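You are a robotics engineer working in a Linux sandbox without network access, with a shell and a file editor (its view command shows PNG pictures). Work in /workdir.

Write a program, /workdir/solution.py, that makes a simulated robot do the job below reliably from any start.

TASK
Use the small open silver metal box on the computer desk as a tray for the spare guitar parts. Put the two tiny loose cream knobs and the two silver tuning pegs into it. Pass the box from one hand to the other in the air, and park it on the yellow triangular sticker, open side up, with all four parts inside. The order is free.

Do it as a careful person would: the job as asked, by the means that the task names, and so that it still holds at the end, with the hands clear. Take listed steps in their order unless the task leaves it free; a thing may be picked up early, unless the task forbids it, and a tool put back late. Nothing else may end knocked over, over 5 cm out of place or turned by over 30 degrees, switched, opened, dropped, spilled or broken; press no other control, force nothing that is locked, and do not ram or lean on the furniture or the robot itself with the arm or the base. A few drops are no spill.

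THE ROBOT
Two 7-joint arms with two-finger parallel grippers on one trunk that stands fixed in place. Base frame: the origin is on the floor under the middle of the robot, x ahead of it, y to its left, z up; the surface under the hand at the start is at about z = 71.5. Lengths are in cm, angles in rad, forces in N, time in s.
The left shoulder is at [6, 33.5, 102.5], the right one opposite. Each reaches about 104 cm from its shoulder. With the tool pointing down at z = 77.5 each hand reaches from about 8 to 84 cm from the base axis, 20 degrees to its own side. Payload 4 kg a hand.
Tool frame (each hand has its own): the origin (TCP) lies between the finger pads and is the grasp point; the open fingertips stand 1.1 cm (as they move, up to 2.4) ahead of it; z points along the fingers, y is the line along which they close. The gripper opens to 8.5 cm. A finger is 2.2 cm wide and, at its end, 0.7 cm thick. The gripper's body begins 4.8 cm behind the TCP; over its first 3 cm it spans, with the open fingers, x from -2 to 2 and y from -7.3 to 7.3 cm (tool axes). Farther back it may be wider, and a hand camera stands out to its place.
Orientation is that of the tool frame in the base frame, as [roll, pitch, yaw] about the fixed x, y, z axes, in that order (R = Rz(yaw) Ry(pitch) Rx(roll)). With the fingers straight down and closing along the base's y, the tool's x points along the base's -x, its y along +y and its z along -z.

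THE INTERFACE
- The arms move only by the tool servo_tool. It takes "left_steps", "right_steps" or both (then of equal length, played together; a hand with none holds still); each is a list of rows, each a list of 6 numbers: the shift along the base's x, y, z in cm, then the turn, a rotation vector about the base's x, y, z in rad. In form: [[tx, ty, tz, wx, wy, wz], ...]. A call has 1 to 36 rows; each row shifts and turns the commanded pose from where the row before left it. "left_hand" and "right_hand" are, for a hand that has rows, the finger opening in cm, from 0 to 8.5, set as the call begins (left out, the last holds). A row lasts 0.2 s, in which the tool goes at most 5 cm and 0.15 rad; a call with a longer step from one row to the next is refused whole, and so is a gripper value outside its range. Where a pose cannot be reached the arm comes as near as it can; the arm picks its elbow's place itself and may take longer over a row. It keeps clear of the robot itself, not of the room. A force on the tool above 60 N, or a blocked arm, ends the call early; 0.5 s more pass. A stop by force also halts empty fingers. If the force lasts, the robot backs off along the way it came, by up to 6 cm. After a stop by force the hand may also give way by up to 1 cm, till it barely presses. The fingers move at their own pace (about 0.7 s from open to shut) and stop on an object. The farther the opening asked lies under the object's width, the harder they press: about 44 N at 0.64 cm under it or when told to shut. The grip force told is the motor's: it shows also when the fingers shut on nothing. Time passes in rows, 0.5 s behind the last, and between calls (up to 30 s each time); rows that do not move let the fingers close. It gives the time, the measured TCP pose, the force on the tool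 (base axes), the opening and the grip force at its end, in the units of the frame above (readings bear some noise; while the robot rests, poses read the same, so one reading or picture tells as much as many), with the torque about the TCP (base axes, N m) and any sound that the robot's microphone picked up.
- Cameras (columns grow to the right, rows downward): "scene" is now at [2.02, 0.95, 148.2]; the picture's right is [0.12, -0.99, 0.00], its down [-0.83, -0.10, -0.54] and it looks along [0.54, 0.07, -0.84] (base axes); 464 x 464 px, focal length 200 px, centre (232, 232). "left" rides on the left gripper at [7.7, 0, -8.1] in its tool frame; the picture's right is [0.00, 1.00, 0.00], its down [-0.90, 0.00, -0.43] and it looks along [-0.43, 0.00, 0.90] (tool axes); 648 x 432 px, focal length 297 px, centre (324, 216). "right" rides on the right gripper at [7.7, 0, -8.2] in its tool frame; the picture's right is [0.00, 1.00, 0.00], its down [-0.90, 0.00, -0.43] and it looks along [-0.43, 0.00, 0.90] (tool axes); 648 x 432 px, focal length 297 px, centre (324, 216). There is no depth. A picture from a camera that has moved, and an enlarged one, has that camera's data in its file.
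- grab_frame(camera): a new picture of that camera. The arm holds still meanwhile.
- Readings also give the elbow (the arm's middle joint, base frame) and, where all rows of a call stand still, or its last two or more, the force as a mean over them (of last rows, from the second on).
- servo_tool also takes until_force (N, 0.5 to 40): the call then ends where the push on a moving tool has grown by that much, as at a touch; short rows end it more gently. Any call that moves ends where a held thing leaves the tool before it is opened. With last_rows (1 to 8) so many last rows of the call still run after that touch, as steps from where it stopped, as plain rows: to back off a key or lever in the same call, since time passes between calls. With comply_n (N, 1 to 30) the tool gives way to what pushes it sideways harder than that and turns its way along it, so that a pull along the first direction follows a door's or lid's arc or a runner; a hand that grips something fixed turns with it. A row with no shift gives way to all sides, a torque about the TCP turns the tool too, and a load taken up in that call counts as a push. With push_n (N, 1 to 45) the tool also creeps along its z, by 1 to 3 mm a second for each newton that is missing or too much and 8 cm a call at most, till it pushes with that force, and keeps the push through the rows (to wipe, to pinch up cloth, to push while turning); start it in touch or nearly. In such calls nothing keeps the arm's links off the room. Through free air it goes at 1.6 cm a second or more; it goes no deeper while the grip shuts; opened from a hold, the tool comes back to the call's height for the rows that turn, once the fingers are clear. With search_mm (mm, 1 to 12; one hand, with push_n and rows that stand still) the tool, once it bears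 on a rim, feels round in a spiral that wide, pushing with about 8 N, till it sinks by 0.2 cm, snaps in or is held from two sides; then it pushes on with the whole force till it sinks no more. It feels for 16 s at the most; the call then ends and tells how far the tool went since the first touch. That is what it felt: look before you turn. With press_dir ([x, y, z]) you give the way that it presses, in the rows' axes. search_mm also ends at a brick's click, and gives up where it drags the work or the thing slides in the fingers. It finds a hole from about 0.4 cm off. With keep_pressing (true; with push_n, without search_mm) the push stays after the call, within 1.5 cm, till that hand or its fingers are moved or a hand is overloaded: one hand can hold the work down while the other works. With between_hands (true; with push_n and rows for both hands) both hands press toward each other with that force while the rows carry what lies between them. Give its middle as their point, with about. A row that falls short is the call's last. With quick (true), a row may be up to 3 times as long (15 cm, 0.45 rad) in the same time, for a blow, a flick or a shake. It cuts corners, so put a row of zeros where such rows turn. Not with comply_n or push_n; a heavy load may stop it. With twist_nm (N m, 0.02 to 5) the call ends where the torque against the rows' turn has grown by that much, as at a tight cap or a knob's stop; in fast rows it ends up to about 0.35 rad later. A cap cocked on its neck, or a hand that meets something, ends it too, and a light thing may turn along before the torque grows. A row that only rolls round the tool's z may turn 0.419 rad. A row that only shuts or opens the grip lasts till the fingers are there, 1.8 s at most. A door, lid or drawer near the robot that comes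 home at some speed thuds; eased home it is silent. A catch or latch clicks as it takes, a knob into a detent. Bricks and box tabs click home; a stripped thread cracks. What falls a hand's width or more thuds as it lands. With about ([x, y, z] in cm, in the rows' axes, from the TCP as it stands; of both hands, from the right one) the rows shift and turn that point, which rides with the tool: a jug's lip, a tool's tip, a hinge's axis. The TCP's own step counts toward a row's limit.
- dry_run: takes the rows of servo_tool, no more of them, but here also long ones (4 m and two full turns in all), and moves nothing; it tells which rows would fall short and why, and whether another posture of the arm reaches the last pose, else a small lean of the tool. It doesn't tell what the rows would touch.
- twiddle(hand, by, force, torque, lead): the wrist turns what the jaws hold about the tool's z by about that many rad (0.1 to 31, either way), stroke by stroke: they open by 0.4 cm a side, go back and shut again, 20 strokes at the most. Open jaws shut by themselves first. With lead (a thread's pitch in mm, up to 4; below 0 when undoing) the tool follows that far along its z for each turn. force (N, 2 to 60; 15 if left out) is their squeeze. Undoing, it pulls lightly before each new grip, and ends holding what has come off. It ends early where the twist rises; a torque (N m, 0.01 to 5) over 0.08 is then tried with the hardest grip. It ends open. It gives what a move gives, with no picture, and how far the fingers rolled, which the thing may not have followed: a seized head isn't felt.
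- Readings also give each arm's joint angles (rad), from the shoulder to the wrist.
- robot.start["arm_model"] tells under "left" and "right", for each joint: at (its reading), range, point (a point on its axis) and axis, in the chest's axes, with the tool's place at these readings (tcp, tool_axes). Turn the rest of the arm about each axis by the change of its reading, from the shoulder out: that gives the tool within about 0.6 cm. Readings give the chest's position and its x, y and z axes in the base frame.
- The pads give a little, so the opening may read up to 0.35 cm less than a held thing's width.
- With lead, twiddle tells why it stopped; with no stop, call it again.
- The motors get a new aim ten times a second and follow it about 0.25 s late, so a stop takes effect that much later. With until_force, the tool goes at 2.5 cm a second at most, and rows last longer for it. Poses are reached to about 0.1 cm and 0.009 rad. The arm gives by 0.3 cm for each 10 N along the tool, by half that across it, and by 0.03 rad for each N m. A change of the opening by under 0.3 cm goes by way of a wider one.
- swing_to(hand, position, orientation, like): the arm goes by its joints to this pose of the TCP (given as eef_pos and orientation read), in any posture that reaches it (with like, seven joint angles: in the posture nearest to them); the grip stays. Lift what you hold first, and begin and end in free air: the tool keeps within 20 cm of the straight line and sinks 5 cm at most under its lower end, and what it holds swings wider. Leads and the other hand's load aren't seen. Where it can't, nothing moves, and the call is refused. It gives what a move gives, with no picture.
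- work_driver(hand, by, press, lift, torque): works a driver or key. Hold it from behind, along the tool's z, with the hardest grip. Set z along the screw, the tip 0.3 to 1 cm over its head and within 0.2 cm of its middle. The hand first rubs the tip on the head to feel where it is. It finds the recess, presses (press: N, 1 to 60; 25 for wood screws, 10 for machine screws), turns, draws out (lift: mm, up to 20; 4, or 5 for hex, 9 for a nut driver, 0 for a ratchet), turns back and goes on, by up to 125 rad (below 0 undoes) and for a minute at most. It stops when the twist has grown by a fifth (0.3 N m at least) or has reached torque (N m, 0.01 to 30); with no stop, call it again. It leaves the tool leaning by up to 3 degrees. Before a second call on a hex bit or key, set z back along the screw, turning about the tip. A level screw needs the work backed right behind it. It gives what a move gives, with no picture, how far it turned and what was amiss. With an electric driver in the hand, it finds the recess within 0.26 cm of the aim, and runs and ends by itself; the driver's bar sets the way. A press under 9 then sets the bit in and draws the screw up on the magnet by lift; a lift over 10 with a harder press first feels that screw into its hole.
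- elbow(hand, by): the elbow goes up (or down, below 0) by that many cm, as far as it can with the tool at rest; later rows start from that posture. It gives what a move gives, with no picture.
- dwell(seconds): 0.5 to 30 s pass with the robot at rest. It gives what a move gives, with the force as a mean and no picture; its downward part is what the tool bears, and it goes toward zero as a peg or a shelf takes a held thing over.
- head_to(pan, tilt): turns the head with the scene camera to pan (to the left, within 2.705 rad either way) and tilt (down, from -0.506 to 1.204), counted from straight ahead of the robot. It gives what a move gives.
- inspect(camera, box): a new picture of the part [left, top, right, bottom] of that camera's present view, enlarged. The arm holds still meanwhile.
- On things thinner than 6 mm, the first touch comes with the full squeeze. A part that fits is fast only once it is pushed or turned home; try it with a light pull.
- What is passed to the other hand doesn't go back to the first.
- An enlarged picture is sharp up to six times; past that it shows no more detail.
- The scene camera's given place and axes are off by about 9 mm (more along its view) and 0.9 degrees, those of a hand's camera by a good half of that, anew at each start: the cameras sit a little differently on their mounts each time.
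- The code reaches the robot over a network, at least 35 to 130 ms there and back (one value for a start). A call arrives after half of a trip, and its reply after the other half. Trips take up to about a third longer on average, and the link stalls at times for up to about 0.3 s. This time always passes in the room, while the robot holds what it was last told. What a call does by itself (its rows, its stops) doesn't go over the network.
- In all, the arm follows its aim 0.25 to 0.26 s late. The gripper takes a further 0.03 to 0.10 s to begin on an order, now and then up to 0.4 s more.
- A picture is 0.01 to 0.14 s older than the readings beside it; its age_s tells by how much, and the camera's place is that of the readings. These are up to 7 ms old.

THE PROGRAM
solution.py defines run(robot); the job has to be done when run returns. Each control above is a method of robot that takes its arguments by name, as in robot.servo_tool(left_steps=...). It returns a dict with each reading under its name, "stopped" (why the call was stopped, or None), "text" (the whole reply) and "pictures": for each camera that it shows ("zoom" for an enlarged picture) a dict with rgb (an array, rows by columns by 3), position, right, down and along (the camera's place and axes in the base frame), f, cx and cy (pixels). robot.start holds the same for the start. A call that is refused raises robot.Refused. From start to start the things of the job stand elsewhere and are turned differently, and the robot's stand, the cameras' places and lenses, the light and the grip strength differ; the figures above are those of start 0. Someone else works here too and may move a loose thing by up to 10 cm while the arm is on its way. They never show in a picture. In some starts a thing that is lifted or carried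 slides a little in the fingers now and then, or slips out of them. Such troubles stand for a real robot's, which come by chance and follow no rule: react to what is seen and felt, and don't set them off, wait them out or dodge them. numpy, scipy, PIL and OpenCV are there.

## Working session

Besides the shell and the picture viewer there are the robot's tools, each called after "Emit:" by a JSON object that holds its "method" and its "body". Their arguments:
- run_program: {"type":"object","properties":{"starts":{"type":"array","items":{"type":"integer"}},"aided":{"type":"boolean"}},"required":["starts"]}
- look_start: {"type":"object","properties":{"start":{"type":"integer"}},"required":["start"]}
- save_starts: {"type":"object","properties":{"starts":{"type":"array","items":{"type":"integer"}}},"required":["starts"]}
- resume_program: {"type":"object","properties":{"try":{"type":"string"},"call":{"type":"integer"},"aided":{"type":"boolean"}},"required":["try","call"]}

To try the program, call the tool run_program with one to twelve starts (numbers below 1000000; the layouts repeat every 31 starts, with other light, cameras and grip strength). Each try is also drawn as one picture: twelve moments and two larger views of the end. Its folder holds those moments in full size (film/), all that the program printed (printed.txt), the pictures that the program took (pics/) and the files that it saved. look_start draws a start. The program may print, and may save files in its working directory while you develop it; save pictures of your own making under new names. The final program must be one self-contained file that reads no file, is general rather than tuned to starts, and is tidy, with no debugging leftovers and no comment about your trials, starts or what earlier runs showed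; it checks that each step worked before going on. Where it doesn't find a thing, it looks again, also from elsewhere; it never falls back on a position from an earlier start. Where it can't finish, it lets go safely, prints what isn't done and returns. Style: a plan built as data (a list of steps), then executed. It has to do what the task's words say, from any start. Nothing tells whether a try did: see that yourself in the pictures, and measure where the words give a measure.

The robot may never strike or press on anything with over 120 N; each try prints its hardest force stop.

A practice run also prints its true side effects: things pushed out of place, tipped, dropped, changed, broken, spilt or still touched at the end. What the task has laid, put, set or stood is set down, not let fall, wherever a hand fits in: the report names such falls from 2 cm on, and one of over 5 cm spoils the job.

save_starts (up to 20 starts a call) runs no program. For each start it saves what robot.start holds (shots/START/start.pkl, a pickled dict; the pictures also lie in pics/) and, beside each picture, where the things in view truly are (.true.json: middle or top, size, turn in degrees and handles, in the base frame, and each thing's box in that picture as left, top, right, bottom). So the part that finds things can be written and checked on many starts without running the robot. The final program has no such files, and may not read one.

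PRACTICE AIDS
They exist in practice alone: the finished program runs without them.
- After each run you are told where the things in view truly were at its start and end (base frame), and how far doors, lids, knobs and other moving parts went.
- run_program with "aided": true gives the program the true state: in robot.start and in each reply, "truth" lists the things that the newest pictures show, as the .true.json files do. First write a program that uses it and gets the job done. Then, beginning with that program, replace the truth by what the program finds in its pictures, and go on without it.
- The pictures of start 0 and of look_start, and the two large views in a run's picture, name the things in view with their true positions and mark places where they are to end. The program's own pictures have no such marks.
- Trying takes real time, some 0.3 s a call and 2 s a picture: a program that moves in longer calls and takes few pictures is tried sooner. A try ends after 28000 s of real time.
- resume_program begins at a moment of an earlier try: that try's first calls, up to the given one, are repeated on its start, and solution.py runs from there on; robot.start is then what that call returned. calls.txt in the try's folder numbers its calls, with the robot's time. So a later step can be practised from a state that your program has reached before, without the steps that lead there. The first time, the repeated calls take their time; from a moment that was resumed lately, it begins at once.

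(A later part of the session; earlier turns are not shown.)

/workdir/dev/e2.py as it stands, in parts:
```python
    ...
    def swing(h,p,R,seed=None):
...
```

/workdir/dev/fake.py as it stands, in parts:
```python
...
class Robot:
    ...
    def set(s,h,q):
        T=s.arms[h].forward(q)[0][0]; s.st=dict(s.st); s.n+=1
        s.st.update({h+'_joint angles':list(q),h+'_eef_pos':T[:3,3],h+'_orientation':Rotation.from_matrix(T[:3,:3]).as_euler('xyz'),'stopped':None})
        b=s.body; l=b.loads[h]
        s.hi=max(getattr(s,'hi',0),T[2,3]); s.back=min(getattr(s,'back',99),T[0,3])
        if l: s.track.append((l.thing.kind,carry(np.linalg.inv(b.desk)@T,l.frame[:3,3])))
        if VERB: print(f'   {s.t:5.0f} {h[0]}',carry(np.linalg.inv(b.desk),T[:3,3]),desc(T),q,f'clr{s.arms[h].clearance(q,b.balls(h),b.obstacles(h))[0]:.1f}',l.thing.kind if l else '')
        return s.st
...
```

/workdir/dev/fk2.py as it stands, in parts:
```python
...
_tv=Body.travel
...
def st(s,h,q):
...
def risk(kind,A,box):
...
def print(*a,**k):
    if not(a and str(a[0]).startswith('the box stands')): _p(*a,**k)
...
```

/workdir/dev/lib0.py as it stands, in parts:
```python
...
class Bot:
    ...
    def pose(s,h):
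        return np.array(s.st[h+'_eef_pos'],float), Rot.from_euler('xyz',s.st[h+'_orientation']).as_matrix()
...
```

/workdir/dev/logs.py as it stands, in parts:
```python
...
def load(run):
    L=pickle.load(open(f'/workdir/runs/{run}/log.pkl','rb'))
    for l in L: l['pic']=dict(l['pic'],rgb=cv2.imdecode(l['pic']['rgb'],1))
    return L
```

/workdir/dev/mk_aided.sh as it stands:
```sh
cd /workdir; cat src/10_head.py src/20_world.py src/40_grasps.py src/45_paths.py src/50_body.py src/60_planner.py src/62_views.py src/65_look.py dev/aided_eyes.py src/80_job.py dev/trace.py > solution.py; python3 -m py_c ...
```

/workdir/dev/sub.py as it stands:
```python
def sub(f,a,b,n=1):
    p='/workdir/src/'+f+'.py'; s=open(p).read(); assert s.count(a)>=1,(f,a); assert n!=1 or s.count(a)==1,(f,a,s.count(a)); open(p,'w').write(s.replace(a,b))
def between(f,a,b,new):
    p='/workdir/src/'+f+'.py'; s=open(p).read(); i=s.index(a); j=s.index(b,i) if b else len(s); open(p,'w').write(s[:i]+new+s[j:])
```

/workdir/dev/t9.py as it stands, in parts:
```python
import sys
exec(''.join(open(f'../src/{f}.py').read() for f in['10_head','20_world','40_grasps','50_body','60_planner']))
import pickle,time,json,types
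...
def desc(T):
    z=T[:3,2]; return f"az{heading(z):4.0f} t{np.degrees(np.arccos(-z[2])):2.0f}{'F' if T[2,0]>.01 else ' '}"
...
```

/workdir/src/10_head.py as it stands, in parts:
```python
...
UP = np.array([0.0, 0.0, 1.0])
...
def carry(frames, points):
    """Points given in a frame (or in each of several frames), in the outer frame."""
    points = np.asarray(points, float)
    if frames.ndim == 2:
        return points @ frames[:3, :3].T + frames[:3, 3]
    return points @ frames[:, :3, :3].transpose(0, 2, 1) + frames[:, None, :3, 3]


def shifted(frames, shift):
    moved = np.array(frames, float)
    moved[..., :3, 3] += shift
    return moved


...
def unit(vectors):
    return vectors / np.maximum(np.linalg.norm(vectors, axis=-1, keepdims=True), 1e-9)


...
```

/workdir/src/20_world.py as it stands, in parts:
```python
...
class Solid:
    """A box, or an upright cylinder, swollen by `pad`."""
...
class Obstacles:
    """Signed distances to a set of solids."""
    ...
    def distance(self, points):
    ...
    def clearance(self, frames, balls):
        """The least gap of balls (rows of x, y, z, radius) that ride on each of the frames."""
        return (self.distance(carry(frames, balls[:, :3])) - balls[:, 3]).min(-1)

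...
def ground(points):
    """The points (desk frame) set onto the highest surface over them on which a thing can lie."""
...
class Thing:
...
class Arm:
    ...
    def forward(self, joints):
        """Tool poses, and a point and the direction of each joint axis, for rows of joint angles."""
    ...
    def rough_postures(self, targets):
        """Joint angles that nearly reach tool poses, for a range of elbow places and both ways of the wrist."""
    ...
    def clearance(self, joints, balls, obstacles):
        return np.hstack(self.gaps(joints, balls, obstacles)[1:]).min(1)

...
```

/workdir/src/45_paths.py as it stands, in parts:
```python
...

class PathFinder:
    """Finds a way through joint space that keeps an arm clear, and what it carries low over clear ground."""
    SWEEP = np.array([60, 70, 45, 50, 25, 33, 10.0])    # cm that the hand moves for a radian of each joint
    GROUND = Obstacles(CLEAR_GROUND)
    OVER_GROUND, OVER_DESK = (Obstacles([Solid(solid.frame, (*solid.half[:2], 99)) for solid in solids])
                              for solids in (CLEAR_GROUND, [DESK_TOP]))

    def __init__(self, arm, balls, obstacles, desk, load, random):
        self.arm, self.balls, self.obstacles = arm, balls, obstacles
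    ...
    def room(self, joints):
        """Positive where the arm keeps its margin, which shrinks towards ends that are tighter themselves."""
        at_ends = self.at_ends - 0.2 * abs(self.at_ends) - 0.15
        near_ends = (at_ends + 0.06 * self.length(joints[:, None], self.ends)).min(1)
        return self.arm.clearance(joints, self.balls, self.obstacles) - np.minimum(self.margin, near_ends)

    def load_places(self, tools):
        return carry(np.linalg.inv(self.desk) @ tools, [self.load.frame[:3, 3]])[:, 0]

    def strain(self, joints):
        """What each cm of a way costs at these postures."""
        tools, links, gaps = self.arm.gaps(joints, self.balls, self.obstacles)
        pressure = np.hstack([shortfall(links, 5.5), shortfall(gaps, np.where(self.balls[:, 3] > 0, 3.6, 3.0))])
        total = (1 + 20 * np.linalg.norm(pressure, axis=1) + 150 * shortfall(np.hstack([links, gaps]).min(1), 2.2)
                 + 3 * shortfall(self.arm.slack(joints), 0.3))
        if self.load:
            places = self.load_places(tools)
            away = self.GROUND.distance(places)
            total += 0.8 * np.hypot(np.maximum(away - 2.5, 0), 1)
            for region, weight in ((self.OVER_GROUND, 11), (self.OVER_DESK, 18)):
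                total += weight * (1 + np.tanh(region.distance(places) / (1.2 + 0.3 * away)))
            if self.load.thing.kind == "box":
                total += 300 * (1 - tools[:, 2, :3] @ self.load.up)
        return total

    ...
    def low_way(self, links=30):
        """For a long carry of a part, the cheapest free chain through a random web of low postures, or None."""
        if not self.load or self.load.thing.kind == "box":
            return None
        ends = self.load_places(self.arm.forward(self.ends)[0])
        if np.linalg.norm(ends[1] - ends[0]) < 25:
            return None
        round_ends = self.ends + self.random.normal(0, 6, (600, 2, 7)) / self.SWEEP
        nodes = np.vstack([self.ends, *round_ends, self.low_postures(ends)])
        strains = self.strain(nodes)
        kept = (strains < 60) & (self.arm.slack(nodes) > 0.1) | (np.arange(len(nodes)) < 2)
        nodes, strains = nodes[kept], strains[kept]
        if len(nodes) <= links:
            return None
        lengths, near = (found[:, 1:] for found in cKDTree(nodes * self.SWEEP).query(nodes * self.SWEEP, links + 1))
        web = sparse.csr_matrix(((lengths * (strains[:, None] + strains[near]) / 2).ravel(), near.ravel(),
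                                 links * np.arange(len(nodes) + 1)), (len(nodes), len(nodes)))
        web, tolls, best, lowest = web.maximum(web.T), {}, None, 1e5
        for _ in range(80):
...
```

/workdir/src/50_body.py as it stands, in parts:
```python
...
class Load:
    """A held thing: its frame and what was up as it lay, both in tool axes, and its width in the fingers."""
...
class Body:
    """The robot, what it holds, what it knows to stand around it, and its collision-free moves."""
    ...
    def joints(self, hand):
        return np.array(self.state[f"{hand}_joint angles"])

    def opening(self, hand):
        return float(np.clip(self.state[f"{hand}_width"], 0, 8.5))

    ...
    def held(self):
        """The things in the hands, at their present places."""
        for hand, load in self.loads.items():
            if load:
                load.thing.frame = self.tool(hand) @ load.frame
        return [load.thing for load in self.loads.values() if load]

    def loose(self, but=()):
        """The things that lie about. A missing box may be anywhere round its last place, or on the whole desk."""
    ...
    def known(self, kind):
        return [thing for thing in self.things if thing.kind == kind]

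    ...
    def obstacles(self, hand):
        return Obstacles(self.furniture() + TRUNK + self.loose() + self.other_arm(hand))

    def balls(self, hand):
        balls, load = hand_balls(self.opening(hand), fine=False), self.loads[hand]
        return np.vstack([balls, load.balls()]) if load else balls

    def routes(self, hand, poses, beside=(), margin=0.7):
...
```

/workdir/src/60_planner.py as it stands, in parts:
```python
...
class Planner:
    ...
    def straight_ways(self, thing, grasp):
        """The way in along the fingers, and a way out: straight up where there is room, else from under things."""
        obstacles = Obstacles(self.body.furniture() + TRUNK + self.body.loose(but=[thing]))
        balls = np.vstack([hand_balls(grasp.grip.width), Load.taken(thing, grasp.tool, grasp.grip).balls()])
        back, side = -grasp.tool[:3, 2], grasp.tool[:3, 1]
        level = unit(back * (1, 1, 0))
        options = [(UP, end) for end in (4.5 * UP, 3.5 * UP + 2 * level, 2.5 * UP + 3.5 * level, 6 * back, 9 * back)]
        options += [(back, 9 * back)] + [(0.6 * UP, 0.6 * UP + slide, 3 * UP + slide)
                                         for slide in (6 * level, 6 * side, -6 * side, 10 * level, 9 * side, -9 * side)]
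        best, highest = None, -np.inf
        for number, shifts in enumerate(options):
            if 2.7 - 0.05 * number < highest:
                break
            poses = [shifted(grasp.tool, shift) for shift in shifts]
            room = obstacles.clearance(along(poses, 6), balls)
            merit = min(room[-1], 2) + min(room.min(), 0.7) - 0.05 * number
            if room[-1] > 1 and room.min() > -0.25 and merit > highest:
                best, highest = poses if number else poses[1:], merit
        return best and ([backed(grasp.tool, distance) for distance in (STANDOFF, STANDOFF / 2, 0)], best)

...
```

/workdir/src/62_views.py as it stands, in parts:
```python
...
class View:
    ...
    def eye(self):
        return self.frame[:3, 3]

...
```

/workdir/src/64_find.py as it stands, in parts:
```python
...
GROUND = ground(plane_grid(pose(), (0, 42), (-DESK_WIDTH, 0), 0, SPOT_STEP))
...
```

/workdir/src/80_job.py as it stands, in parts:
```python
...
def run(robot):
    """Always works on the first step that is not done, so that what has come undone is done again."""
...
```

```bash
cd /workdir; cat src/80_job.py; cat dev/go2.sh dev/fk2.py dev/pl2.py
```

```text
# ---------------------------------------------------------------- the job

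class Job:
    """The actions of the plan and the tests of their results. Each action can be begun again after trouble."""

    def __init__(self, robot):
        self.body = Body(robot)
        self.planner = Planner(self.body)
        self.eyes = Eyes(self.body)
        self.has_passed = self.has_reviewed = False

    def holder(self, kind):
        return next((hand for hand, load in self.body.loads.items() if load and load.thing.kind == kind), None)

    def in_the_way(self):
        return [thing for thing in self.body.things
                if thing.kind != "box" and np.linalg.norm(thing.place - self.body.sticker) < 7]

    # Tests.

    def surveyed(self):
        return self.body.sticker is not None

    def nothing_fallen(self):
        return not self.body.fallen

    def sticker_free(self):
        return self.parked() or self.holder("box") or not self.in_the_way()

    def passed(self):
        return self.has_passed

    def parked(self):
        return not self.holder("box") and any(np.linalg.norm(box.place - self.body.sticker) < 1.3
                                              for box in self.body.known("box"))

    def stowed(self, kind, count):
        return sum(part.kind == kind for part in self.body.contents) >= count

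    def reviewed(self):
        return self.has_reviewed

    def hands_clear(self):
        body = self.body
        return not body.held() and all(np.linalg.norm(body.tool(hand)[:3, 3] - thing.place) > 20
                                       for hand in HANDS for thing in body.things)

    # Parts of actions.

    def close_on(self, hand, thing, way, grip):
        """Feels its way from a standoff to a grasp, shuts the fingers and checks that they hold the thing."""
        body = self.body
        passed = sum(1 for _ in itertools.takewhile(lambda tool: body.feel(hand, tool, 0.5, touch=5) < 0.45, way[1:]))
        blocked = passed < len(way) - 1
        if not blocked:
            body.fingers(hand, 0)
        width = body.opening(hand)
        if blocked or not grip.fits(width):
            if thing not in body.held():
                body.lose(thing)
            body.fingers(hand, grip.opening)
            for tool in way[passed::-1]:
                body.line(hand, tool)
            raise Trouble(f"the {hand} hand " + ("was blocked" if blocked else f"shut to {width:.2f} cm")
                          + f" at the {thing.kind}")
        body.loads[hand] = Load.taken(thing, way[-1], grip)
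        body.loads[hand].width = width

    def take(self, thing, *options):
        """Picks a thing up, after a close look, for the first option (hands, sequel) that works; tells the hand."""
        body = self.body
        for _ in range(4):
            picks = (self.planner.pick(thing, *option, scooping) for scooping in (False, True) for option in options)
            pick = next(filter(None, picks), None)
            if pick is None:
                body.lose(thing)
                raise Trouble(f"no way to take the {thing.kind}")
            hand, grip, before = pick.hand, pick.grip, thing.frame
            body.rest(OTHER[hand])
            body.fingers(hand, min(grip.opening, body.opening(hand)))
            body.travel(hand, pick.posture)
            body.fingers(hand, grip.opening)
            if self.eyes.check(hand, thing) is False:
                raise Trouble(f"the {thing.kind} is no longer where it was seen")
            if grip.axis is None:
                change = pose(carry(thing.frame, grip.point) - carry(before, grip.point))
            else:
                change = thing.frame @ np.linalg.inv(before)
            if close(pick.way_in[-1], change @ pick.way_in[-1], 0.5, 0.1):
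                self.close_on(hand, thing, change @ pick.way_in, grip)
                for near in body.things:
                    if np.linalg.norm(near.place - thing.place) < 5:
                        near.views = []
                for tool in change @ pick.way_out:
                    body.line(hand, tool, step=0.8)
                return hand
        raise Trouble(f"the {thing.kind} does not stay in place")

    def let_go(self, hand, opening):
        self.body.held()
        self.body.loads[hand] = None
        self.body.fingers(hand, opening)
        self.has_reviewed = False

    def set_down(self, hand, choose):
        """Stands a load on the desk, at the tool pose that a method of the planner chooses."""
        body, eyes, load = self.body, self.eyes, self.body.loads[hand]
        thing = load.thing
        routes, _, tool = choose(hand, load)
        if tool is None:
            raise Trouble(f"no room to set the {thing.kind} down")
        body.rest(OTHER[hand])
        body.travel(hand, routes.best(body.joints(hand)))
        body.line(hand, shifted(tool, 3 * UP))
        if body.feel(hand, shifted(tool, -UP), step=0.25, touch=3) > (2 if thing.kind == "box" else 3):
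            body.line(hand, shifted(tool, HOVER * UP))
            if thing.kind == "box" and eyes.look(OTHER[hand], *eyes.looks_at(thing.place, 26)[0][1:]):
                eyes.check_box_in(hand)
            raise Trouble(f"the {thing.kind} met something above the desk")
        self.let_go(hand, load.grip.opening)
        thing.frame, thing.views = tool @ load.frame, []
        body.line(hand, backed(body.tool(hand), STANDOFF))
        eyes.confirm(thing, hand)

    def put_aside(self, kinds=("knob", "peg")):
        for kind in kinds:
            if self.holder(kind):
                self.set_down(self.holder(kind), self.planner.aside)

    # Actions.

    def look_around(self):
        self.eyes.survey()

    def find_fallen(self):
        self.eyes.search(self.body.fallen.pop())

    def free_sticker(self):
        self.put_aside()
        for part in self.in_the_way()[:1]:
            self.take(part, (HANDS, self.planner.aside))
            self.put_aside()

    def pass_box(self):
        """Where the box is badly placed for the giver, or badly held for the taker, it is set down and taken anew."""
        body, planner = self.body, self.planner
        giver, taker = "right", "left"
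        self.put_aside()
        if not self.holder("box"):
            self.take(self.eyes.find("box"), ([giver], planner.meeting), (HANDS, planner.aside))
        if self.holder("box") != giver:
            return self.put_aside(["box"])
        load = body.loads[giver]
        body.rest(taker)
        routes, _, take = planner.meeting(giver, load)
        if take is None:
            self.put_aside(["box"])
            raise Trouble("no place to pass the box")
        body.travel(giver, routes.best(body.joints(giver)))
        planned = body.tool(giver) @ load.frame @ take.tool
        routes = body.routes(taker, [backed(planned, STANDOFF), planned], body.other_arm(taker))
        if not len(routes):
            raise Trouble("the box is out of the other hand's reach")
        body.fingers(taker, take.grip.opening)
        taken = Load.taken(load.thing, load.thing.frame @ take.tool, take.grip)
        body.travel(taker, routes.best(body.joints(taker), planner.park(taker, taken)[0] or None))
        self.eyes.check_box_in(giver)
        tool = body.tool(giver) @ load.frame @ take.tool
        if not close(planned, tool, 1.2, 0.12):
            raise Trouble(f"the box has slid in the {giver} hand")
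        body.held()
        try:
            self.close_on(taker, load.thing, [backed(tool, back) for back in (STANDOFF, STANDOFF / 2, 0)], take.grip)
        except Trouble:
            self.put_aside(["box"])
            raise
        self.let_go(giver, load.grip.opening)
        self.has_passed = True
        body.line(giver, backed(body.tool(giver), STANDOFF))
        self.eyes.check_box_in(taker)

    def park_box(self):
        self.put_aside()
        if not self.holder("box"):
            box = self.eyes.find("box")
            if self.parked():
                return
            self.take(box, (["left"], self.planner.park))
        self.set_down(self.holder("box"), self.planner.park)

    def stow(self, kind, _):
        """Puts a part into the box. A hand that cannot reach in there sets it down for the other one."""
        body, planner, eyes = self.body, self.planner, self.eyes
        box, hand = eyes.find("box"), self.holder(kind)
        if not hand:
            self.put_aside()
            part = eyes.find(kind)
            if part is None:
                return
            hand = self.take(part, (HANDS, planner.drop), (HANDS, planner.aside))
        load = body.loads[hand]
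        routes, _, tool = planner.drop(hand, load)
        if tool is None:
            return self.put_aside()
        before = box.frame
        body.rest(OTHER[hand])
        body.travel(hand, routes.best(body.joints(hand)))
        if eyes.check(hand, box) is False or not close(before, box.frame, 0.6, 0.1):
            raise Trouble("the box is no longer where it was parked")
        tool = box.frame @ np.linalg.inv(before) @ tool
        body.line(hand, shifted(tool, (HOVER - 0.5) * UP))
        body.feel(hand, tool, step=0.5, touch=2.5)
        if body.held() and load.thing.bottom() - box.place[2] > FLOOR + 2:
            body.line(hand, shifted(tool, HOVER * UP), step=0.8)
            box.views = []
            self.put_aside()
            raise Trouble(f"the {kind} was stopped above the box's floor")
        self.let_go(hand, load.width + RELEASE)
        part = load.thing
        part.views, part.frame = [], shifted(part.frame, (box.place[2] + FLOOR - part.bottom()) * UP)
        body.line(hand, shifted(tool, HOVER * UP), step=0.8)
        eyes.check_stowed(hand, part, box)
        if not eyes.confirm(box, hand) or not inside(box, part):
            part.views = []
            raise Trouble(f"the box was gone from under the {kind}")
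        body.stow(part, box)

    def review(self):
        """Looks from well away at the box, and round it for any part that was not seen to lie in it."""
        body, eyes = self.body, self.eyes
        box = eyes.find("box")
        views = eyes.look_from(eyes.looks_at(box.place, 36))
        if not views or not eyes.check(views[-1].hand, box):
            raise Trouble("the box was not seen where it was parked")
        for kind in {part.kind for part in body.contents if not part.views}:
            score, stray = eyes.pick_out_near(kind, views, box.place, STRAY + 2)
            if score > SURE[kind]:
                body.contents.remove(next(part for part in body.contents if part.kind == kind and not part.views))
                body.things.append(stray)
                raise Trouble(f"a {kind} lies beside the box")
        self.has_reviewed = True

    def clear_hands(self):
        """Takes both hands away, after setting down whatever they still hold."""
        self.put_aside(["knob", "peg", "box"])
        for hand in HANDS:
            self.body.rest(hand)


@dataclass(frozen=True)
class Step:
    name: str
    action: Callable
    done: Callable
    arguments: tuple = ()
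    needs: Callable = Job.surveyed


PLAN = [
    Step("find the desk and the things on it", Job.look_around, Job.surveyed, needs=lambda job: True),
    Step("find what has slipped out of a hand", Job.find_fallen, Job.nothing_fallen),
    Step("take parts off the sticker", Job.free_sticker, Job.sticker_free),
    Step("pass the box from the right hand to the left", Job.pass_box, Job.passed),
    Step("park the box on the sticker", Job.park_box, Job.parked, needs=Job.passed),
    Step("put the first knob into the box", Job.stow, Job.stowed, ("knob", 1), Job.parked),
    Step("put the second knob into the box", Job.stow, Job.stowed, ("knob", 2), Job.parked),
    Step("put the first peg into the box", Job.stow, Job.stowed, ("peg", 1), Job.parked),
    Step("put the second peg into the box", Job.stow, Job.stowed, ("peg", 2), Job.parked),
    Step("look the result over", Job.review, Job.reviewed, needs=Job.parked),
    Step("take the hands away", Job.clear_hands, Job.hands_clear),
]
ATTEMPTS = 8        # for each step; a search that finds nothing counts as three


def run(robot):
    """Always works on the first step that is not done, so that what has come undone is done again."""
    job, attempts = Job(robot), Counter()

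    def undone():
        return [step for step in PLAN if not (step.needs(job) and step.done(job, *step.arguments))]

    while step := next((step for step in undone() if step.needs(job) and attempts[step] < ATTEMPTS), None):
        attempts[step] += 1
        try:
            step.action(job, *step.arguments)
        except Exception as trouble:    # whatever goes wrong, the plan must still reach its last step
            print(f"trouble in '{step.name}': {trouble}")
            attempts[step] += 2 * isinstance(trouble, NotFound)
    for step in undone():
        print("not done:", step.name)
    if not undone():
        print("the box stands on the sticker with all four parts in it")
cd /workdir/dev; export OMP_NUM_THREADS=1; t=$1; rm -f /tmp/tr_${t}_*
python3 fk2.py $t ${A:-1 4 24 10} > /tmp/o1 2>&1 & python3 fk2.py $t ${B:-2 9 30 16} > /tmp/o2 2>&1; wait; cat /tmp/o1 /tmp/o2; python3 pl2.py $t
"""offline: dense load tracks, risk of losing the load if it fell there"""
import os
SRC=os.environ.get('SRC','src')
exec(open('fake.py').read().split("_co=Job.close_on")[0].replace('/workdir/src/',f'/workdir/{SRC}/').replace("for v in STRIP_LOOKS:","for v in []:").replace("for v in RISER_LOOKS:","for v in []:").replace("print(f'  survey","(f'  survey"))
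if os.environ.get('PATCH'): exec(open(os.environ['PATCH']).read())
_tv=Body.travel
def tv(s,h,g):
    if s.loads[h]: _tv(s,h,g)
    else: s.swing(h,g)
Body.travel=tv
_set=Robot.set; CUR=[]; OUT=[]
def st(s,h,q):
    b=s.body; l=b.loads[h]
    if l:
        q0=np.array(s.st[h+'_joint angles']); n=int(np.linalg.norm((q-q0)*PathFinder.SWEEP)/.7)+2; Q=np.linspace(q0,q,n)
        T=s.arms[h].forward(Q)[0]; F=np.linalg.inv(b.desk)@T@l.frame; B=l.thing.balls(); P=carry(F,B[:,:3])
        mid=P.mean(1); mid[:,2]=(P[...,2]-B[:,3]).min(1); tip=np.degrees(np.arccos(np.clip(T[:,2,:3]@l.up,-1,1)))
        w=.5*np.linalg.norm(np.diff(mid,axis=0),axis=1)+.5*np.abs(q-q0).max()*2.9*5/(n-1)
        sw=sys._getframe(1).f_code.co_name=='swing_to'; cl=s.arms[h].clearance(Q,b.balls(h),b.obstacles(h)) if sw else np.full(n,9)
        CUR.append(np.column_stack([mid[1:],tip[1:],w,cl[1:]]))
    return _set(s,h,q)
Robot.set=st
_r=np.random.default_rng(0); _a=_r.uniform(0,7,400); N=np.c_[np.cos(_a),np.sin(_a)]*_r.exponential(1,(400,1))
SCR=Obstacles([block((3,25),(-3,33.3),(-9,99)).within(MONITOR)])
def risk(kind,A,box):
    P=A[:,:3]; g=ground(P)[:,2]; g=np.where(g>P[:,2]+.5,0,g); h=np.maximum(P[:,2]-g,0)
    m={'knob':(.3+.75*h)*(1+np.minimum(A[:,3]/30,1)),'peg':.3+.3*h,'box':.5+.4*h}[kind]
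    Q=np.zeros((len(P),len(N),3)); Q[...,:2]=P[:,None,:2]+N*m[:,None,None]; x,y=Q[...,0],Q[...,1]
    e=.7*(kind=='box'); off=(x<e)|(y>-e)|(x>37)|(y<-82)
    kb=(x>17.3-3*(kind=='box'))&(y>-56.3)&(y<-10.5)&(P[:,2:]>2.5); top=P[:,2:]>8.4
    trap=(y<-56.3)&np.where(top&(g[:,None]>8),SCR.distance(Q)<0,x>24)
    p=np.where(off|trap,1,.35*kb+.01).mean(1)
    if box is not None:
        l=carry(np.linalg.inv(box),P); p=p*np.where((abs(l[:,0])<5.2)&(abs(l[:,1])<2.5),np.clip((h-3)/12,0,1),1)
    return p*A[:,4]
_co=Job.close_on
def co(self,hand,thing,way,grip): self.body.robot.shut=grip.width; _co(self,hand,thing,way,grip); co.d=f'{hand[0]} {thing.kind} w{grip.width} {desc(way[-1])}'; D[hand]=co.d
D={}; Job.close_on=co
_lg=Job.let_go
def lg(self,hand,o):
    b=self.body; t=b.loads[hand].thing; _lg(self,hand,o); A=np.vstack(CUR); CUR.clear()
    box=None if t.kind=='box' else np.linalg.inv(b.desk)@b.known('box')[0].frame; r=risk(t.kind,A,box)
    OUT.append((t.kind,A,r,box))
    if VB: print(f"  {D[hand]} > {desc(b.tool(hand))} len{A[:,4].sum():.0f} risk{r.sum():.1f} tip{A[:,3]@A[:,4]/A[:,4].sum():.0f} clr{A[:,5].min():.1f} cpu{time.process_time()-T0:.0f}",flush=True)
Job.let_go=lg
_p=print
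def print(*a,**k):
    if not(a and str(a[0]).startswith('the box stands')): _p(*a,**k)
if __name__=='__main__':
    VB='-b' in sys.argv; VERB='-v' in sys.argv; tag=sys.argv[1]
    for n in[int(a) for a in sys.argv[2:] if a[0]!='-']:
        T0=time.process_time(); OUT.clear(); r=Robot(n); run(r); pickle.dump(OUT,open(f'/tmp/tr_{tag}_{n}.pkl','wb'))
        print(n,' '.join(f'{k[0]}{x.sum():.1f}' for k,_,x,_ in OUT),f'| sum {sum(x.sum() for _,_,x,_ in OUT):.1f} clr{min(A[:,5].min() for _,A,_,_ in OUT):.1f} n{r.n} cpu{time.process_time()-T0:.0f}',flush=True)
import sys,glob,pickle,numpy as np,cv2
tag=sys.argv[1]; S=6; rows=[]; tot={}
for kind in['knob','peg','box']:
    top=np.full((50*S,100*S,3),255,np.uint8); side=np.full((50*S,100*S,3),255,np.uint8)
    U=lambda x,y:(int((8-y)*S),int((40-x)*S)); V=lambda z,y:(int((8-y)*S),int((24-z)*2*S))
    for a in[(0,0,50,-94),(17.5,-10.3,36.6,-56.3),(20.5,-56.3,50,-93.5)]: cv2.rectangle(top,U(*a[:2]),U(*a[2:]),(0,0,0))
    cv2.circle(top,U(8.2,-41),17,(0,0,0)); cv2.circle(top,U(8,-79.7),48,(0,0,0))
    for z in(0,1.5,3,8.5): cv2.line(side,V(z,0),V(z,-94),(0,0,0) if z==0 else(200,200,200))
    fs=glob.glob(f'/tmp/tr_{tag}_*.pkl')
    for f in fs:
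        for k,A,r,box in pickle.load(open(f,'rb')):
            if k!=kind: continue
            for nm,m in(('riser',A[:,1]<-56.3),('mid',(A[:,1]>=-56.3)&(A[:,1]<-20)),('end',A[:,1]>=-20)): tot[kind,nm]=tot.get((kind,nm),0)+r[m].sum()/len(fs)
            for a,b,p in zip(A,A[1:],np.minimum(r/(A[:,4]+1e-9)*3,1)):
                c=(int(200*(1-p)),int(150*(1-p)),int(255*p)); cv2.line(top,U(a[0],a[1]),U(b[0],b[1]),c); cv2.line(side,V(a[2],a[1]),V(b[2],b[1]),c)
    rows.append(np.hstack([top,side]))
cv2.imwrite('/tmp/p.png',np.vstack(rows)); print(' '.join(f'{k[0]}/{k[1]} {v:.1f}' for k,v in tot.items()),'sum',round(sum(tot.values()),1))
```

```bash
cd /workdir; cat dev/fake.py | head -70; cat dev/sub.py; grep -n "CLEAR_GROUND\|HOVER\|PASS_HEIGHT" src/6[2-5]*
```

```text
"""kinematic stand-in: runs the job offline with truth from shots"""
import sys,pickle,time,json,types
import glob
for f in sorted(glob.glob('/workdir/src/[1-6]*.py')): exec(compile(open(f).read(),f,'exec'))
np.set_printoptions(precision=1,suppress=True,linewidth=170)
def truth(s):
    T={}
    for c in['scene','left','right']:
        for t in json.load(open(f'/workdir/shots/{s}/pics/000_{c}.true.json'))['things']: T[(t['name'],tuple(t['centre']))]=t
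    return list(T.values())
def desc(T):
    z=T[:3,2]; return f"az{heading(z):4.0f} t{np.degrees(np.arccos(min(1,-z[2]))):2.0f}{'F' if T[2,0]>.01 else ' '}"
VERB=False
class Robot:
    class Refused(Exception): pass
    def __init__(s,n):
        s.start=pickle.load(open(f'/workdir/shots/{n}/start.pkl','rb')); s.st=dict(s.start); s.T=truth(n); s.arms={h:Arm(s.start,h) for h in HANDS}; s.t=0; s.n=0; s.shut=1.; s.track=[]
    def set(s,h,q):
        T=s.arms[h].forward(q)[0][0]; s.st=dict(s.st); s.n+=1
        s.st.update({h+'_joint angles':list(q),h+'_eef_pos':T[:3,3],h+'_orientation':Rotation.from_matrix(T[:3,:3]).as_euler('xyz'),'stopped':None})
        b=s.body; l=b.loads[h]
        s.hi=max(getattr(s,'hi',0),T[2,3]); s.back=min(getattr(s,'back',99),T[0,3])
        if l: s.track.append((l.thing.kind,carry(np.linalg.inv(b.desk)@T,l.frame[:3,3])))
        if VERB: print(f'   {s.t:5.0f} {h[0]}',carry(np.linalg.inv(b.desk),T[:3,3]),desc(T),q,f'clr{s.arms[h].clearance(q,b.balls(h),b.obstacles(h))[0]:.1f}',l.thing.kind if l else '')
        return s.st
    def swing_to(s,hand,position,orientation,like):
        s.t+=1+2.9*np.abs(np.array(like)-s.st[hand+'_joint angles']).max(); return s.set(hand,np.array(like))
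    def servo_tool(s,**k):
        h='left' if 'left_steps' in k else 'right'; q=np.array(s.st[h+'_joint angles']); T=s.arms[h].forward(q)[0][0]
        for r in k[h+'_steps']:
            T=pose(T[:3,3]+r[:3],Rotation.from_rotvec(r[3:]).as_matrix()@T[:3,:3]); q=s.arms[h].follow(q,T)[0][0]; s.t+=.2
        s.t+=.5; o=s.set(h,q)
        if h+'_hand' in k: o[h+'_width']=k[h+'_hand'] or s.shut
        return o
RealEyes=Eyes
class Eyes(RealEyes):
    def __init__(s,body): RealEyes.__init__(s,body); body.robot.body=body
    def snap(s,hand,*a): return types.SimpleNamespace(hand=hand,without=lambda t:types.SimpleNamespace(hand=hand))
    def survey(s):
        b=s.body; T=b.robot.T; g=lambda n:[t for t in T if t['name']==n]
        m=g('wireless microphone')[0]['centre']; b.desk=pose((m[0]-8.2,m[1]+40.4,71.5))
        for h in HANDS: b.line(h,shifted(b.tool(h),UP*(114-b.tool(h)[2,3])),step=3)
        b.doubt=1.5
        for v in STRIP_LOOKS:
            if not s.look(*v): print('no view',v)
        b.doubt=0
        for v in RISER_LOOKS:
            if not s.look(*v): print('no view',v)
        t=g('open pedal shell')[0]; box=Thing('box',pose((*t['centre'][:2],71.5),about_z(t['yaw']+90)),[1])
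        pegs=[Thing('peg',pose((*t['centre'][:2],71.5),about_z(t['yaw'])),[1]) for t in g('spare tuning peg')]
        knobs=[Thing('knob',b.desk@pose(p),[1]) for p in[(30.3,-74.4,9.9),(29.8,-76.1,9.9)]]
        b.things=[box]+pegs+knobs; t=g('triangle sticker')[0]; b.sticker=np.array([*t['centre'][:2],71.5])-1.5*about_z(t['yaw'])[:,1]
        print(f'  survey t{b.robot.t:.0f} cpu{time.process_time()-T0:.0f}')
    def check(s,h,t): t.views=[1]; return True
    def check_box_in(s,*a): pass
    def check_stowed(s,h,p,b): p.views=[1]
exec(open('/workdir/src/80_job.py').read())
_co=Job.close_on
def co(self,hand,thing,way,grip):
    self.body.robot.shut=grip.width; print(f'  {hand[0]} takes {thing.kind} w{grip.width} {desc(way[-1])}',end=';'); _co(self,hand,thing,way,grip)
Job.close_on=co
def risk(tr):
    P=np.vstack([np.linspace(a,b,int(np.linalg.norm(b-a))+2)[:-1] for a,b in zip(tr,tr[1:])]); N=np.random.default_rng(0).normal(size=(200,2))
    h=np.maximum(P[:,2]-ground(P)[:,2],0); Q=P[:,None,:2]+N*(.5+.35*h)[:,None,None]; x,y=Q[...,0],Q[...,1]
    off=((x<0)|(y>0)).mean(); kb=((x>17.3)&(y>-56.3)&(y<-10.5)).mean(); RISK.append((off*len(P),kb*len(P),len(P)))
    return f' off{off:.2f} kb{kb:.2f} h{h.mean():.1f} len{len(P)}'
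RISK=[]
_lg=Job.let_go
def lg(self,hand,o):
    t=self.body.loads[hand].thing; _lg(self,hand,o); r=self.body.robot; loc=np.linalg.inv(self.body.desk if t.kind=='box' else self.body.known('box')[0].frame)@t.frame
def sub(f,a,b,n=1):
    p='/workdir/src/'+f+'.py'; s=open(p).read(); assert s.count(a)>=1,(f,a); assert n!=1 or s.count(a)==1,(f,a,s.count(a)); open(p,'w').write(s.replace(a,b))
def between(f,a,b,new):
    p='/workdir/src/'+f+'.py'; s=open(p).read(); i=s.index(a); j=s.index(b,i) if b else len(s); open(p,'w').write(s[:i]+new+s[j:])
```

```bash
cd /workdir; cat > /tmp/e.py <<'EOF'
exec(open('/workdir/dev/sub.py').read())
sub('60_planner','''        """The way in along the fingers, and a way out: straight up where there is room, else from under things."""''','''        """The way in along the fingers, and a way out: a little up where there is room, else from under things."""''')
sub('60_planner','''        level = unit(back * (1, 1, 0))
        options = [(UP, end) for end in (4.5 * UP, 3.5 * UP + 2 * level, 2.5 * UP + 3.5 * level, 6 * back, 9 * back)]
''','''        level, lift = unit(back * (1, 1, 0)), CARRY_HEIGHT[thing.kind] * UP
        options = [(UP, end) for end in (lift, lift + 2 * level, lift + 4 * level, 2.5 * UP + 3.5 * level,
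                                         3.5 * UP + 2 * level, 4.5 * UP, 6 * back, 9 * back)]
''')
sub('60_planner','if 2.7 - 0.05 * number < highest','if 2.2 - 0.05 * number < highest')
sub('60_planner','merit = min(room[-1], 2) +','merit = min(room[-1], 1.5) +')
sub('45_paths','''class PathFinder:''','''CARRY_HEIGHT = {"box": 3.5, "knob": 1.6, "peg": 1.6}


class PathFinder:''')
EOF
python3 /tmp/e.py
cat > dev/dump.py <<'EOF'
"""dump loaded planning problems"""
exec(open('fk2.py').read().split("if __name__")[0])
P=[]
def tv(s,h,g):
    l=s.loads[h]
    if l:
        so=[(o.frame,o.half,o.pad,o.round) for o in s.obstacles(h).solids]; bx=s.known('box')[0].frame
        P.append(dict(n=NN,hand=h,start=s.joints(h),goal=g,open=s.opening(h),solids=so,desk=s.desk,kind=l.thing.kind,frame=l.frame,up=l.up,width=l.width,box=None if l.thing.kind=='box' else np.linalg.inv(s.desk)@bx))
        e=[np.linalg.inv(s.desk)@s.arms[h].forward(q)[0][0] for q in (s.joints(h),g)]
        print(NN,h[0],l.thing.kind,*[f'{(T@l.frame)[:3,3]} {desc(T)}' for T in e],flush=True)
    s.swing(h,g)
Body.travel=tv; VB=False
for NN in map(int,sys.argv[1:]):
    T0=time.process_time(); P.clear(); run(Robot(NN)); pickle.dump(P,open(f'/workdir/dev/prob/{NN}.pkl','wb'))
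EOF
mkdir -p dev/prob; cd dev; export OMP_NUM_THREADS=1; python3 dump.py $(seq 0 2 30) > /tmp/d1 2>&1 & python3 dump.py $(seq 1 2 29) > /tmp/d2 2>&1; wait; grep -h "^\(1\|4\|24\|10\) " /tmp/d1 /tmp/d2; grep -hv "^[0-9]" /tmp/d1 /tmp/d2
```

```text
4 r box [  2.  -41.4   3.5] az   1 t28  [  7. -22.   6.] az  15 t28 
4 l box [  7. -22.   6.] az -75 t28  [ 8.8 -4.5  5. ] az  48 t28 
4 r knob [ 28.6 -73.4  11.5] az -30 t28  [  9. -28.   5.] az   6 t28 
4 l knob [  9.  -28.    1.6] az   0 t20  [11.4 -1.6  5.5] az  48 t20 
4 r knob [ 28.5 -74.6  11.5] az -50 t48F [ 9.8 -3.4  6.1] az  48 t48F
4 l peg [  8.4 -18.1   1.6] az 117 t 0  [ 6.6 -7.   5.5] az 149 t 0 
4 l peg [  9.2 -54.    1.6] az  10 t48  [ 8.4 -5.   5.5] az -42 t48 
10 r box [  8.6 -28.5   3.5] az-119 t10  [ 10. -22.   6.] az  30 t10 
10 l box [ 10. -22.   6.] az-150 t28  [13.6 -6.8  5. ] az  51 t28 
10 r knob [ 29.6 -72.5  11.5] az -70 t48  [16.  -3.8  5.5] az  51 t40 
10 r knob [ 28.3 -74.8  11.5] az -40 t28  [14.6 -5.6  5.5] az  51 t28 
10 l peg [  3.8 -13.8   1.6] az  88 t 0  [11.5 -9.3  5.5] az 141 t 0 
10 l peg [ 12.  -39.6   1.6] az-150 t28  [13.3 -7.2  5.5] az 141 t28 
24 r box [  7.2 -52.7   3.5] az  71 t28  [ 10. -16.   6.] az  60 t28 
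24 l box [ 10. -16.   6.] az-120 t10  [ 2.7 -6.7  5. ] az-119 t10 
24 r knob [ 29.6 -72.5  11.5] az -70 t48  [ 4.5 -3.3  5.5] az  61 t40 
24 r knob [ 28.3 -74.8  11.5] az -40 t28  [ 3.4 -5.4  5.5] az  61 t28 
24 l peg [  6.9 -17.6   1.6] az -90 t 0  [ 1.1 -9.6  5.5] az-104 t 0 
24 l peg [ 11.7 -61.9   1.6] az  20 t35  [ 2.2 -7.4  5.7] az 106 t40 
1 r box [  4.1 -38.3   3.5] az-104 t20  [  7. -22.   6.] az  45 t20 
1 l box [  7. -22.   6.] az-135 t20  [ 3.3 -5.7  5. ] az  61 t20 
1 r knob [ 29.6 -72.5  11.5] az -70 t48  [ 5.1 -2.3  5.5] az  61 t40 
1 r knob [ 28.3 -74.8  11.5] az -40 t28  [ 4.  -4.4  5.5] az  61 t28 
1 l peg [ 13.  -17.2   1.6] az-180 t 0  [ 1.7 -8.6  5.5] az 151 t 0 
1 l peg [  2.8 -51.9   1.6] az  30 t20  [ 2.8 -6.4  5.7] az  91 t28 
```

```bash
cd /workdir; cat > dev/pp.py <<'EOF'
"""plan dumped problems: pp.py TAG kinds N.."""
exec(open('fk2.py').read().split("if __name__")[0])
tag,kinds=sys.argv[1:3]
for n in [int(a) for a in sys.argv[3:] if a[0]!='-']:
    OUT=[]; txt=''
    for i,p in enumerate(pickle.load(open(f'prob/{n}.pkl','rb'))):
        if p['kind'][0] not in kinds: continue
        r=Robot(n); b=Body(r); r.body=b; h=p['hand']; b.desk=p['desk']; b.random=np.random.default_rng(i+int(os.environ.get('SEED',0)))
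        O=Obstacles([Solid(*s) for s in p['solids']]); b.obstacles=lambda h:O
        b.state=r.set(h,p['start']); r.st[h+'_width']=p['open']
        b.loads[h]=Load(Thing(p['kind'],np.eye(4)),p['frame'],p['up'],None,p['width']); T0=time.process_time(); CUR.clear(); VERB='-v' in sys.argv
        try: _tv(b,h,p['goal'])
        except Trouble as e: txt+=f' FAIL{i}'; continue
        VERB=False
        A=np.vstack(CUR); k=risk(p['kind'],A,p['box']); OUT.append((p['kind'],A,k,p['box']))
        txt+=f" {p['kind'][0]}{k.sum():.1f}(c{A[:,5].min():.1f} n{r.n} {time.process_time()-T0:.0f}s)"
    print(n,txt,flush=True); pickle.dump(OUT,open(f'/tmp/tr_{tag}_{n}.pkl','wb'))
EOF
cat > dev/go3.sh <<'EOF'
cd /workdir/dev; export OMP_NUM_THREADS=1; t=$1; k=${2:-k}; rm -f /tmp/tr_${t}_*
python3 pp.py $t $k ${A:-1 4 24 10} > /tmp/o1 2>&1 & python3 pp.py $t $k ${B:-2 9 30 16} > /tmp/o2 2>&1; wait; cat /tmp/o1 /tmp/o2; python3 pl2.py $t
EOF
sh dev/go3.sh b kpb
```

```text
1  b0.6(c1.8 n4 0s) b0.8(c1.5 n5 0s) k11.3(c1.5 n17 8s) k11.2(c1.6 n15 10s) p0.2(c1.9 n5 0s) p0.5(c1.7 n12 8s)
4  b0.9(c1.9 n5 0s) b1.0(c1.8 n8 1s) k18.8(c1.5 n13 9s) k1.0(c1.7 n7 7s) k14.4(c1.5 n14 13s) p0.1(c1.9 n4 0s) p0.6(c1.6 n13 10s)
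24  b7.7(c1.3 n12 2s) b0.4(c2.0 n4 0s) k7.2(c1.7 n16 8s) k10.0(c1.6 n18 9s) p0.2(c1.7 n4 0s) p0.7(c1.4 n15 8s)
10  b0.4(c1.5 n3 0s) b0.6(c1.3 n5 0s) k8.5(c1.6 n14 10s) k8.7(c1.6 n19 9s) p0.1(c1.8 n5 0s) p0.3(c1.9 n7 7s)
2  b0.4(c1.9 n3 0s) b1.1(c1.4 n4 0s) k8.9(c1.5 n16 8s) k7.7(c1.7 n19 11s) p0.3(c1.6 n6 0s) p0.9(c1.8 n15 11s)
9  b1.2(c2.7 n7 1s) b0.3(c3.1 n4 0s) k8.8(c1.6 n19 8s) k5.4(c1.3 n17 10s) p0.3(c1.8 n8 7s) p0.8(c1.9 n14 10s)
30  b0.3(c1.8 n3 0s) b0.5(c1.6 n4 0s) k9.1(c1.6 n15 10s) k7.0(c1.6 n14 9s) p0.2(c1.8 n4 0s) p0.5(c1.4 n14 8s)
16  b0.3(c2.1 n4 0s) b0.3(c2.0 n4 0s) k17.5(c1.2 n13 9s) k18.6(c1.5 n17 9s) p0.1(c1.8 n4 0s) p0.9(c1.8 n18 12s)
knob/riser 2.8 knob/mid 16.3 knob/end 2.7 peg/riser 0.1 peg/mid 0.5 peg/end 0.3 box/riser 0.0 box/mid 1.4 box/end 0.7 sum 24.8
```

```bash
cd /workdir; cat > /tmp/e.py <<'EOF'
exec(open('/workdir/dev/sub.py').read())
sub('45_paths','''"peg": 1.6}
''','''"peg": 1.6}
ROLLING = {"box": 0.5, "knob": 1.0, "peg": 0.5}     # how far a thing may go for each cm that it falls
''')
between('45_paths','''        if self.load:
            places = self.load_places(tools)''','''        round_ends = self.ends''','''        return total + self.danger(tools) if self.load else total

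    def danger(self, tools):
        """What it costs that the load, should it slip, may roll off the desk or to where it is hard to get at."""
        places, kind = self.load_places(tools), self.load.thing.kind
        height = np.hypot(self.GROUND.distance(places), 1)
        tipped = ((tools[:, 2, :3] - self.load.up) ** 2).sum(1)
        roll = (0.5 + ROLLING[kind] * height) * (1 + np.sqrt(tipped + 0.02))
        return (2 * height + (150 if kind == "box" else 3) * tipped
                + 25 * (1 + np.tanh(2 * self.OVER_GROUND.distance(places) / roll))
                + 60 * (1 + np.tanh(self.OVER_DESK.distance(places) / roll)))

    def low_postures(self, ends, count=30000):
        """Random postures that hold the load a little over clear ground between two places, or before a step in it."""
        kind, random = self.load.thing.kind, self.random
        places = random.uniform((0, ends[:, 1].min(), 0), (max(*ends[:, 0], 18), ends[:, 1].max(), 0), (count, 3))
        places = ground(places[self.OVER_GROUND.distance(places) < 1])
        steps = np.maximum(ground(places + (5, -2, 0)) - places, 0) * UP
        places += random.uniform(0, 1.2, (len(places), 1)) * steps + (CARRY_HEIGHT[kind] + 0.7) * UP
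        yaws = random.uniform(0, 2 * np.pi, (len(places), 1)) * UP
        tips = random.normal(0, 0.1 if kind == "box" else 0.4, places.shape)
        tools = shifted(np.tile(np.eye(4), (len(places), 1, 1)), carry(self.desk, places))
        tools[:, :3, :3] = (Rotation.from_rotvec(yaws) * Rotation.from_rotvec(tips)
                            * Rotation.align_vectors([UP], [self.load.up])[0]).as_matrix()
        tools = tools @ pose(-self.load.frame[:3, 3])
        joints = self.arm.rough_postures(tools[self.obstacles.clearance(tools, self.balls) > 1.5])
        return random.permutation(joints)[:30000]

    def low_way(self, links=30):
        """For a long carry, the cheapest free chain through a random web of low postures, or None."""
        if not self.load:
            return None
        ends = self.load_places(self.arm.forward(self.ends)[0])
        if np.linalg.norm(ends[1] - ends[0]) < 25:
            return None
''')
sub('45_paths','strains < 60','strains < 100')
sub('50_body','''        return np.vstack([balls, load.balls()]) if load else balls
''','''        if load:
            balls = np.vstack([balls, load.balls()])
            balls[balls[:, 2] > -2, 3] -= 0.0 if load.thing.kind == "box" else 0.7      # parts are carried lower
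        return balls
''')
sub('45_paths','np.where(self.balls[:, 3] > 0, 3.6, 3.0)','np.select([self.balls[:, 3] > 0, self.balls[:, 3] < 0], [3.6, 2.3], 3.0)')
EOF
python3 /tmp/e.py; sh dev/go3.sh b kpb
```

```text
1  b0.6(c1.4 n4 0s) b0.8(c1.2 n5 1s) k6.9(c1.3 n15 15s) k4.9(c1.2 n15 15s) p0.2(c2.0 n5 0s) p0.4(c1.4 n9 14s)
4  b0.7(c1.3 n5 0s) b6.4(c1.9 n8 1s) k18.3(c1.9 n13 21s) k0.5(c2.1 n6 15s) k18.5(c1.5 n11 18s) p0.1(c1.7 n4 0s) p0.5(c1.6 n13 15s)
24  b1.3(c1.2 n11 17s) b0.5(c2.4 n4 0s) k2.9(c1.3 n18 14s) k6.0(c1.4 n16 17s) p0.1(c1.6 n4 0s) p0.6(c1.9 n15 14s)
10  b0.5(c1.4 n3 0s) b0.7(c1.5 n4 0s) k5.9(c1.4 n17 13s) k4.6(c1.3 n18 16s) p0.1(c1.8 n4 0s) p0.2(c1.8 n7 12s)
2  b0.4(c1.4 n3 0s) b1.0(c1.4 n5 0s) k5.6(c1.2 n15 15s) k4.5(c1.2 n14 17s) p0.2(c1.3 n4 0s) p0.6(c1.5 n14 15s)
9  b1.0(c2.6 n7 1s) b0.3(c2.9 n4 0s) k3.4(c1.3 n17 16s) k3.0(c1.3 n17 19s) p0.3(c1.9 n6 13s) p0.7(c1.6 n14 17s)
30  b0.3(c1.8 n3 0s) b0.5(c1.4 n4 0s) k6.5(c1.6 n13 14s) k2.3(c1.5 n17 14s) p0.1(c1.3 n3 0s) p0.4(c1.5 n10 15s)
16  b0.3(c1.7 n3 0s) b0.2(c1.4 n5 0s) k13.9(c1.4 n14 18s) k17.7(c1.6 n16 19s) p0.1(c1.7 n4 0s) p0.8(c1.2 n16 17s)
knob/riser 1.9 knob/mid 11.9 knob/end 1.9 peg/riser 0.0 peg/mid 0.4 peg/end 0.3 box/riser 0.0 box/mid 1.0 box/end 0.9 sum 18.3
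```

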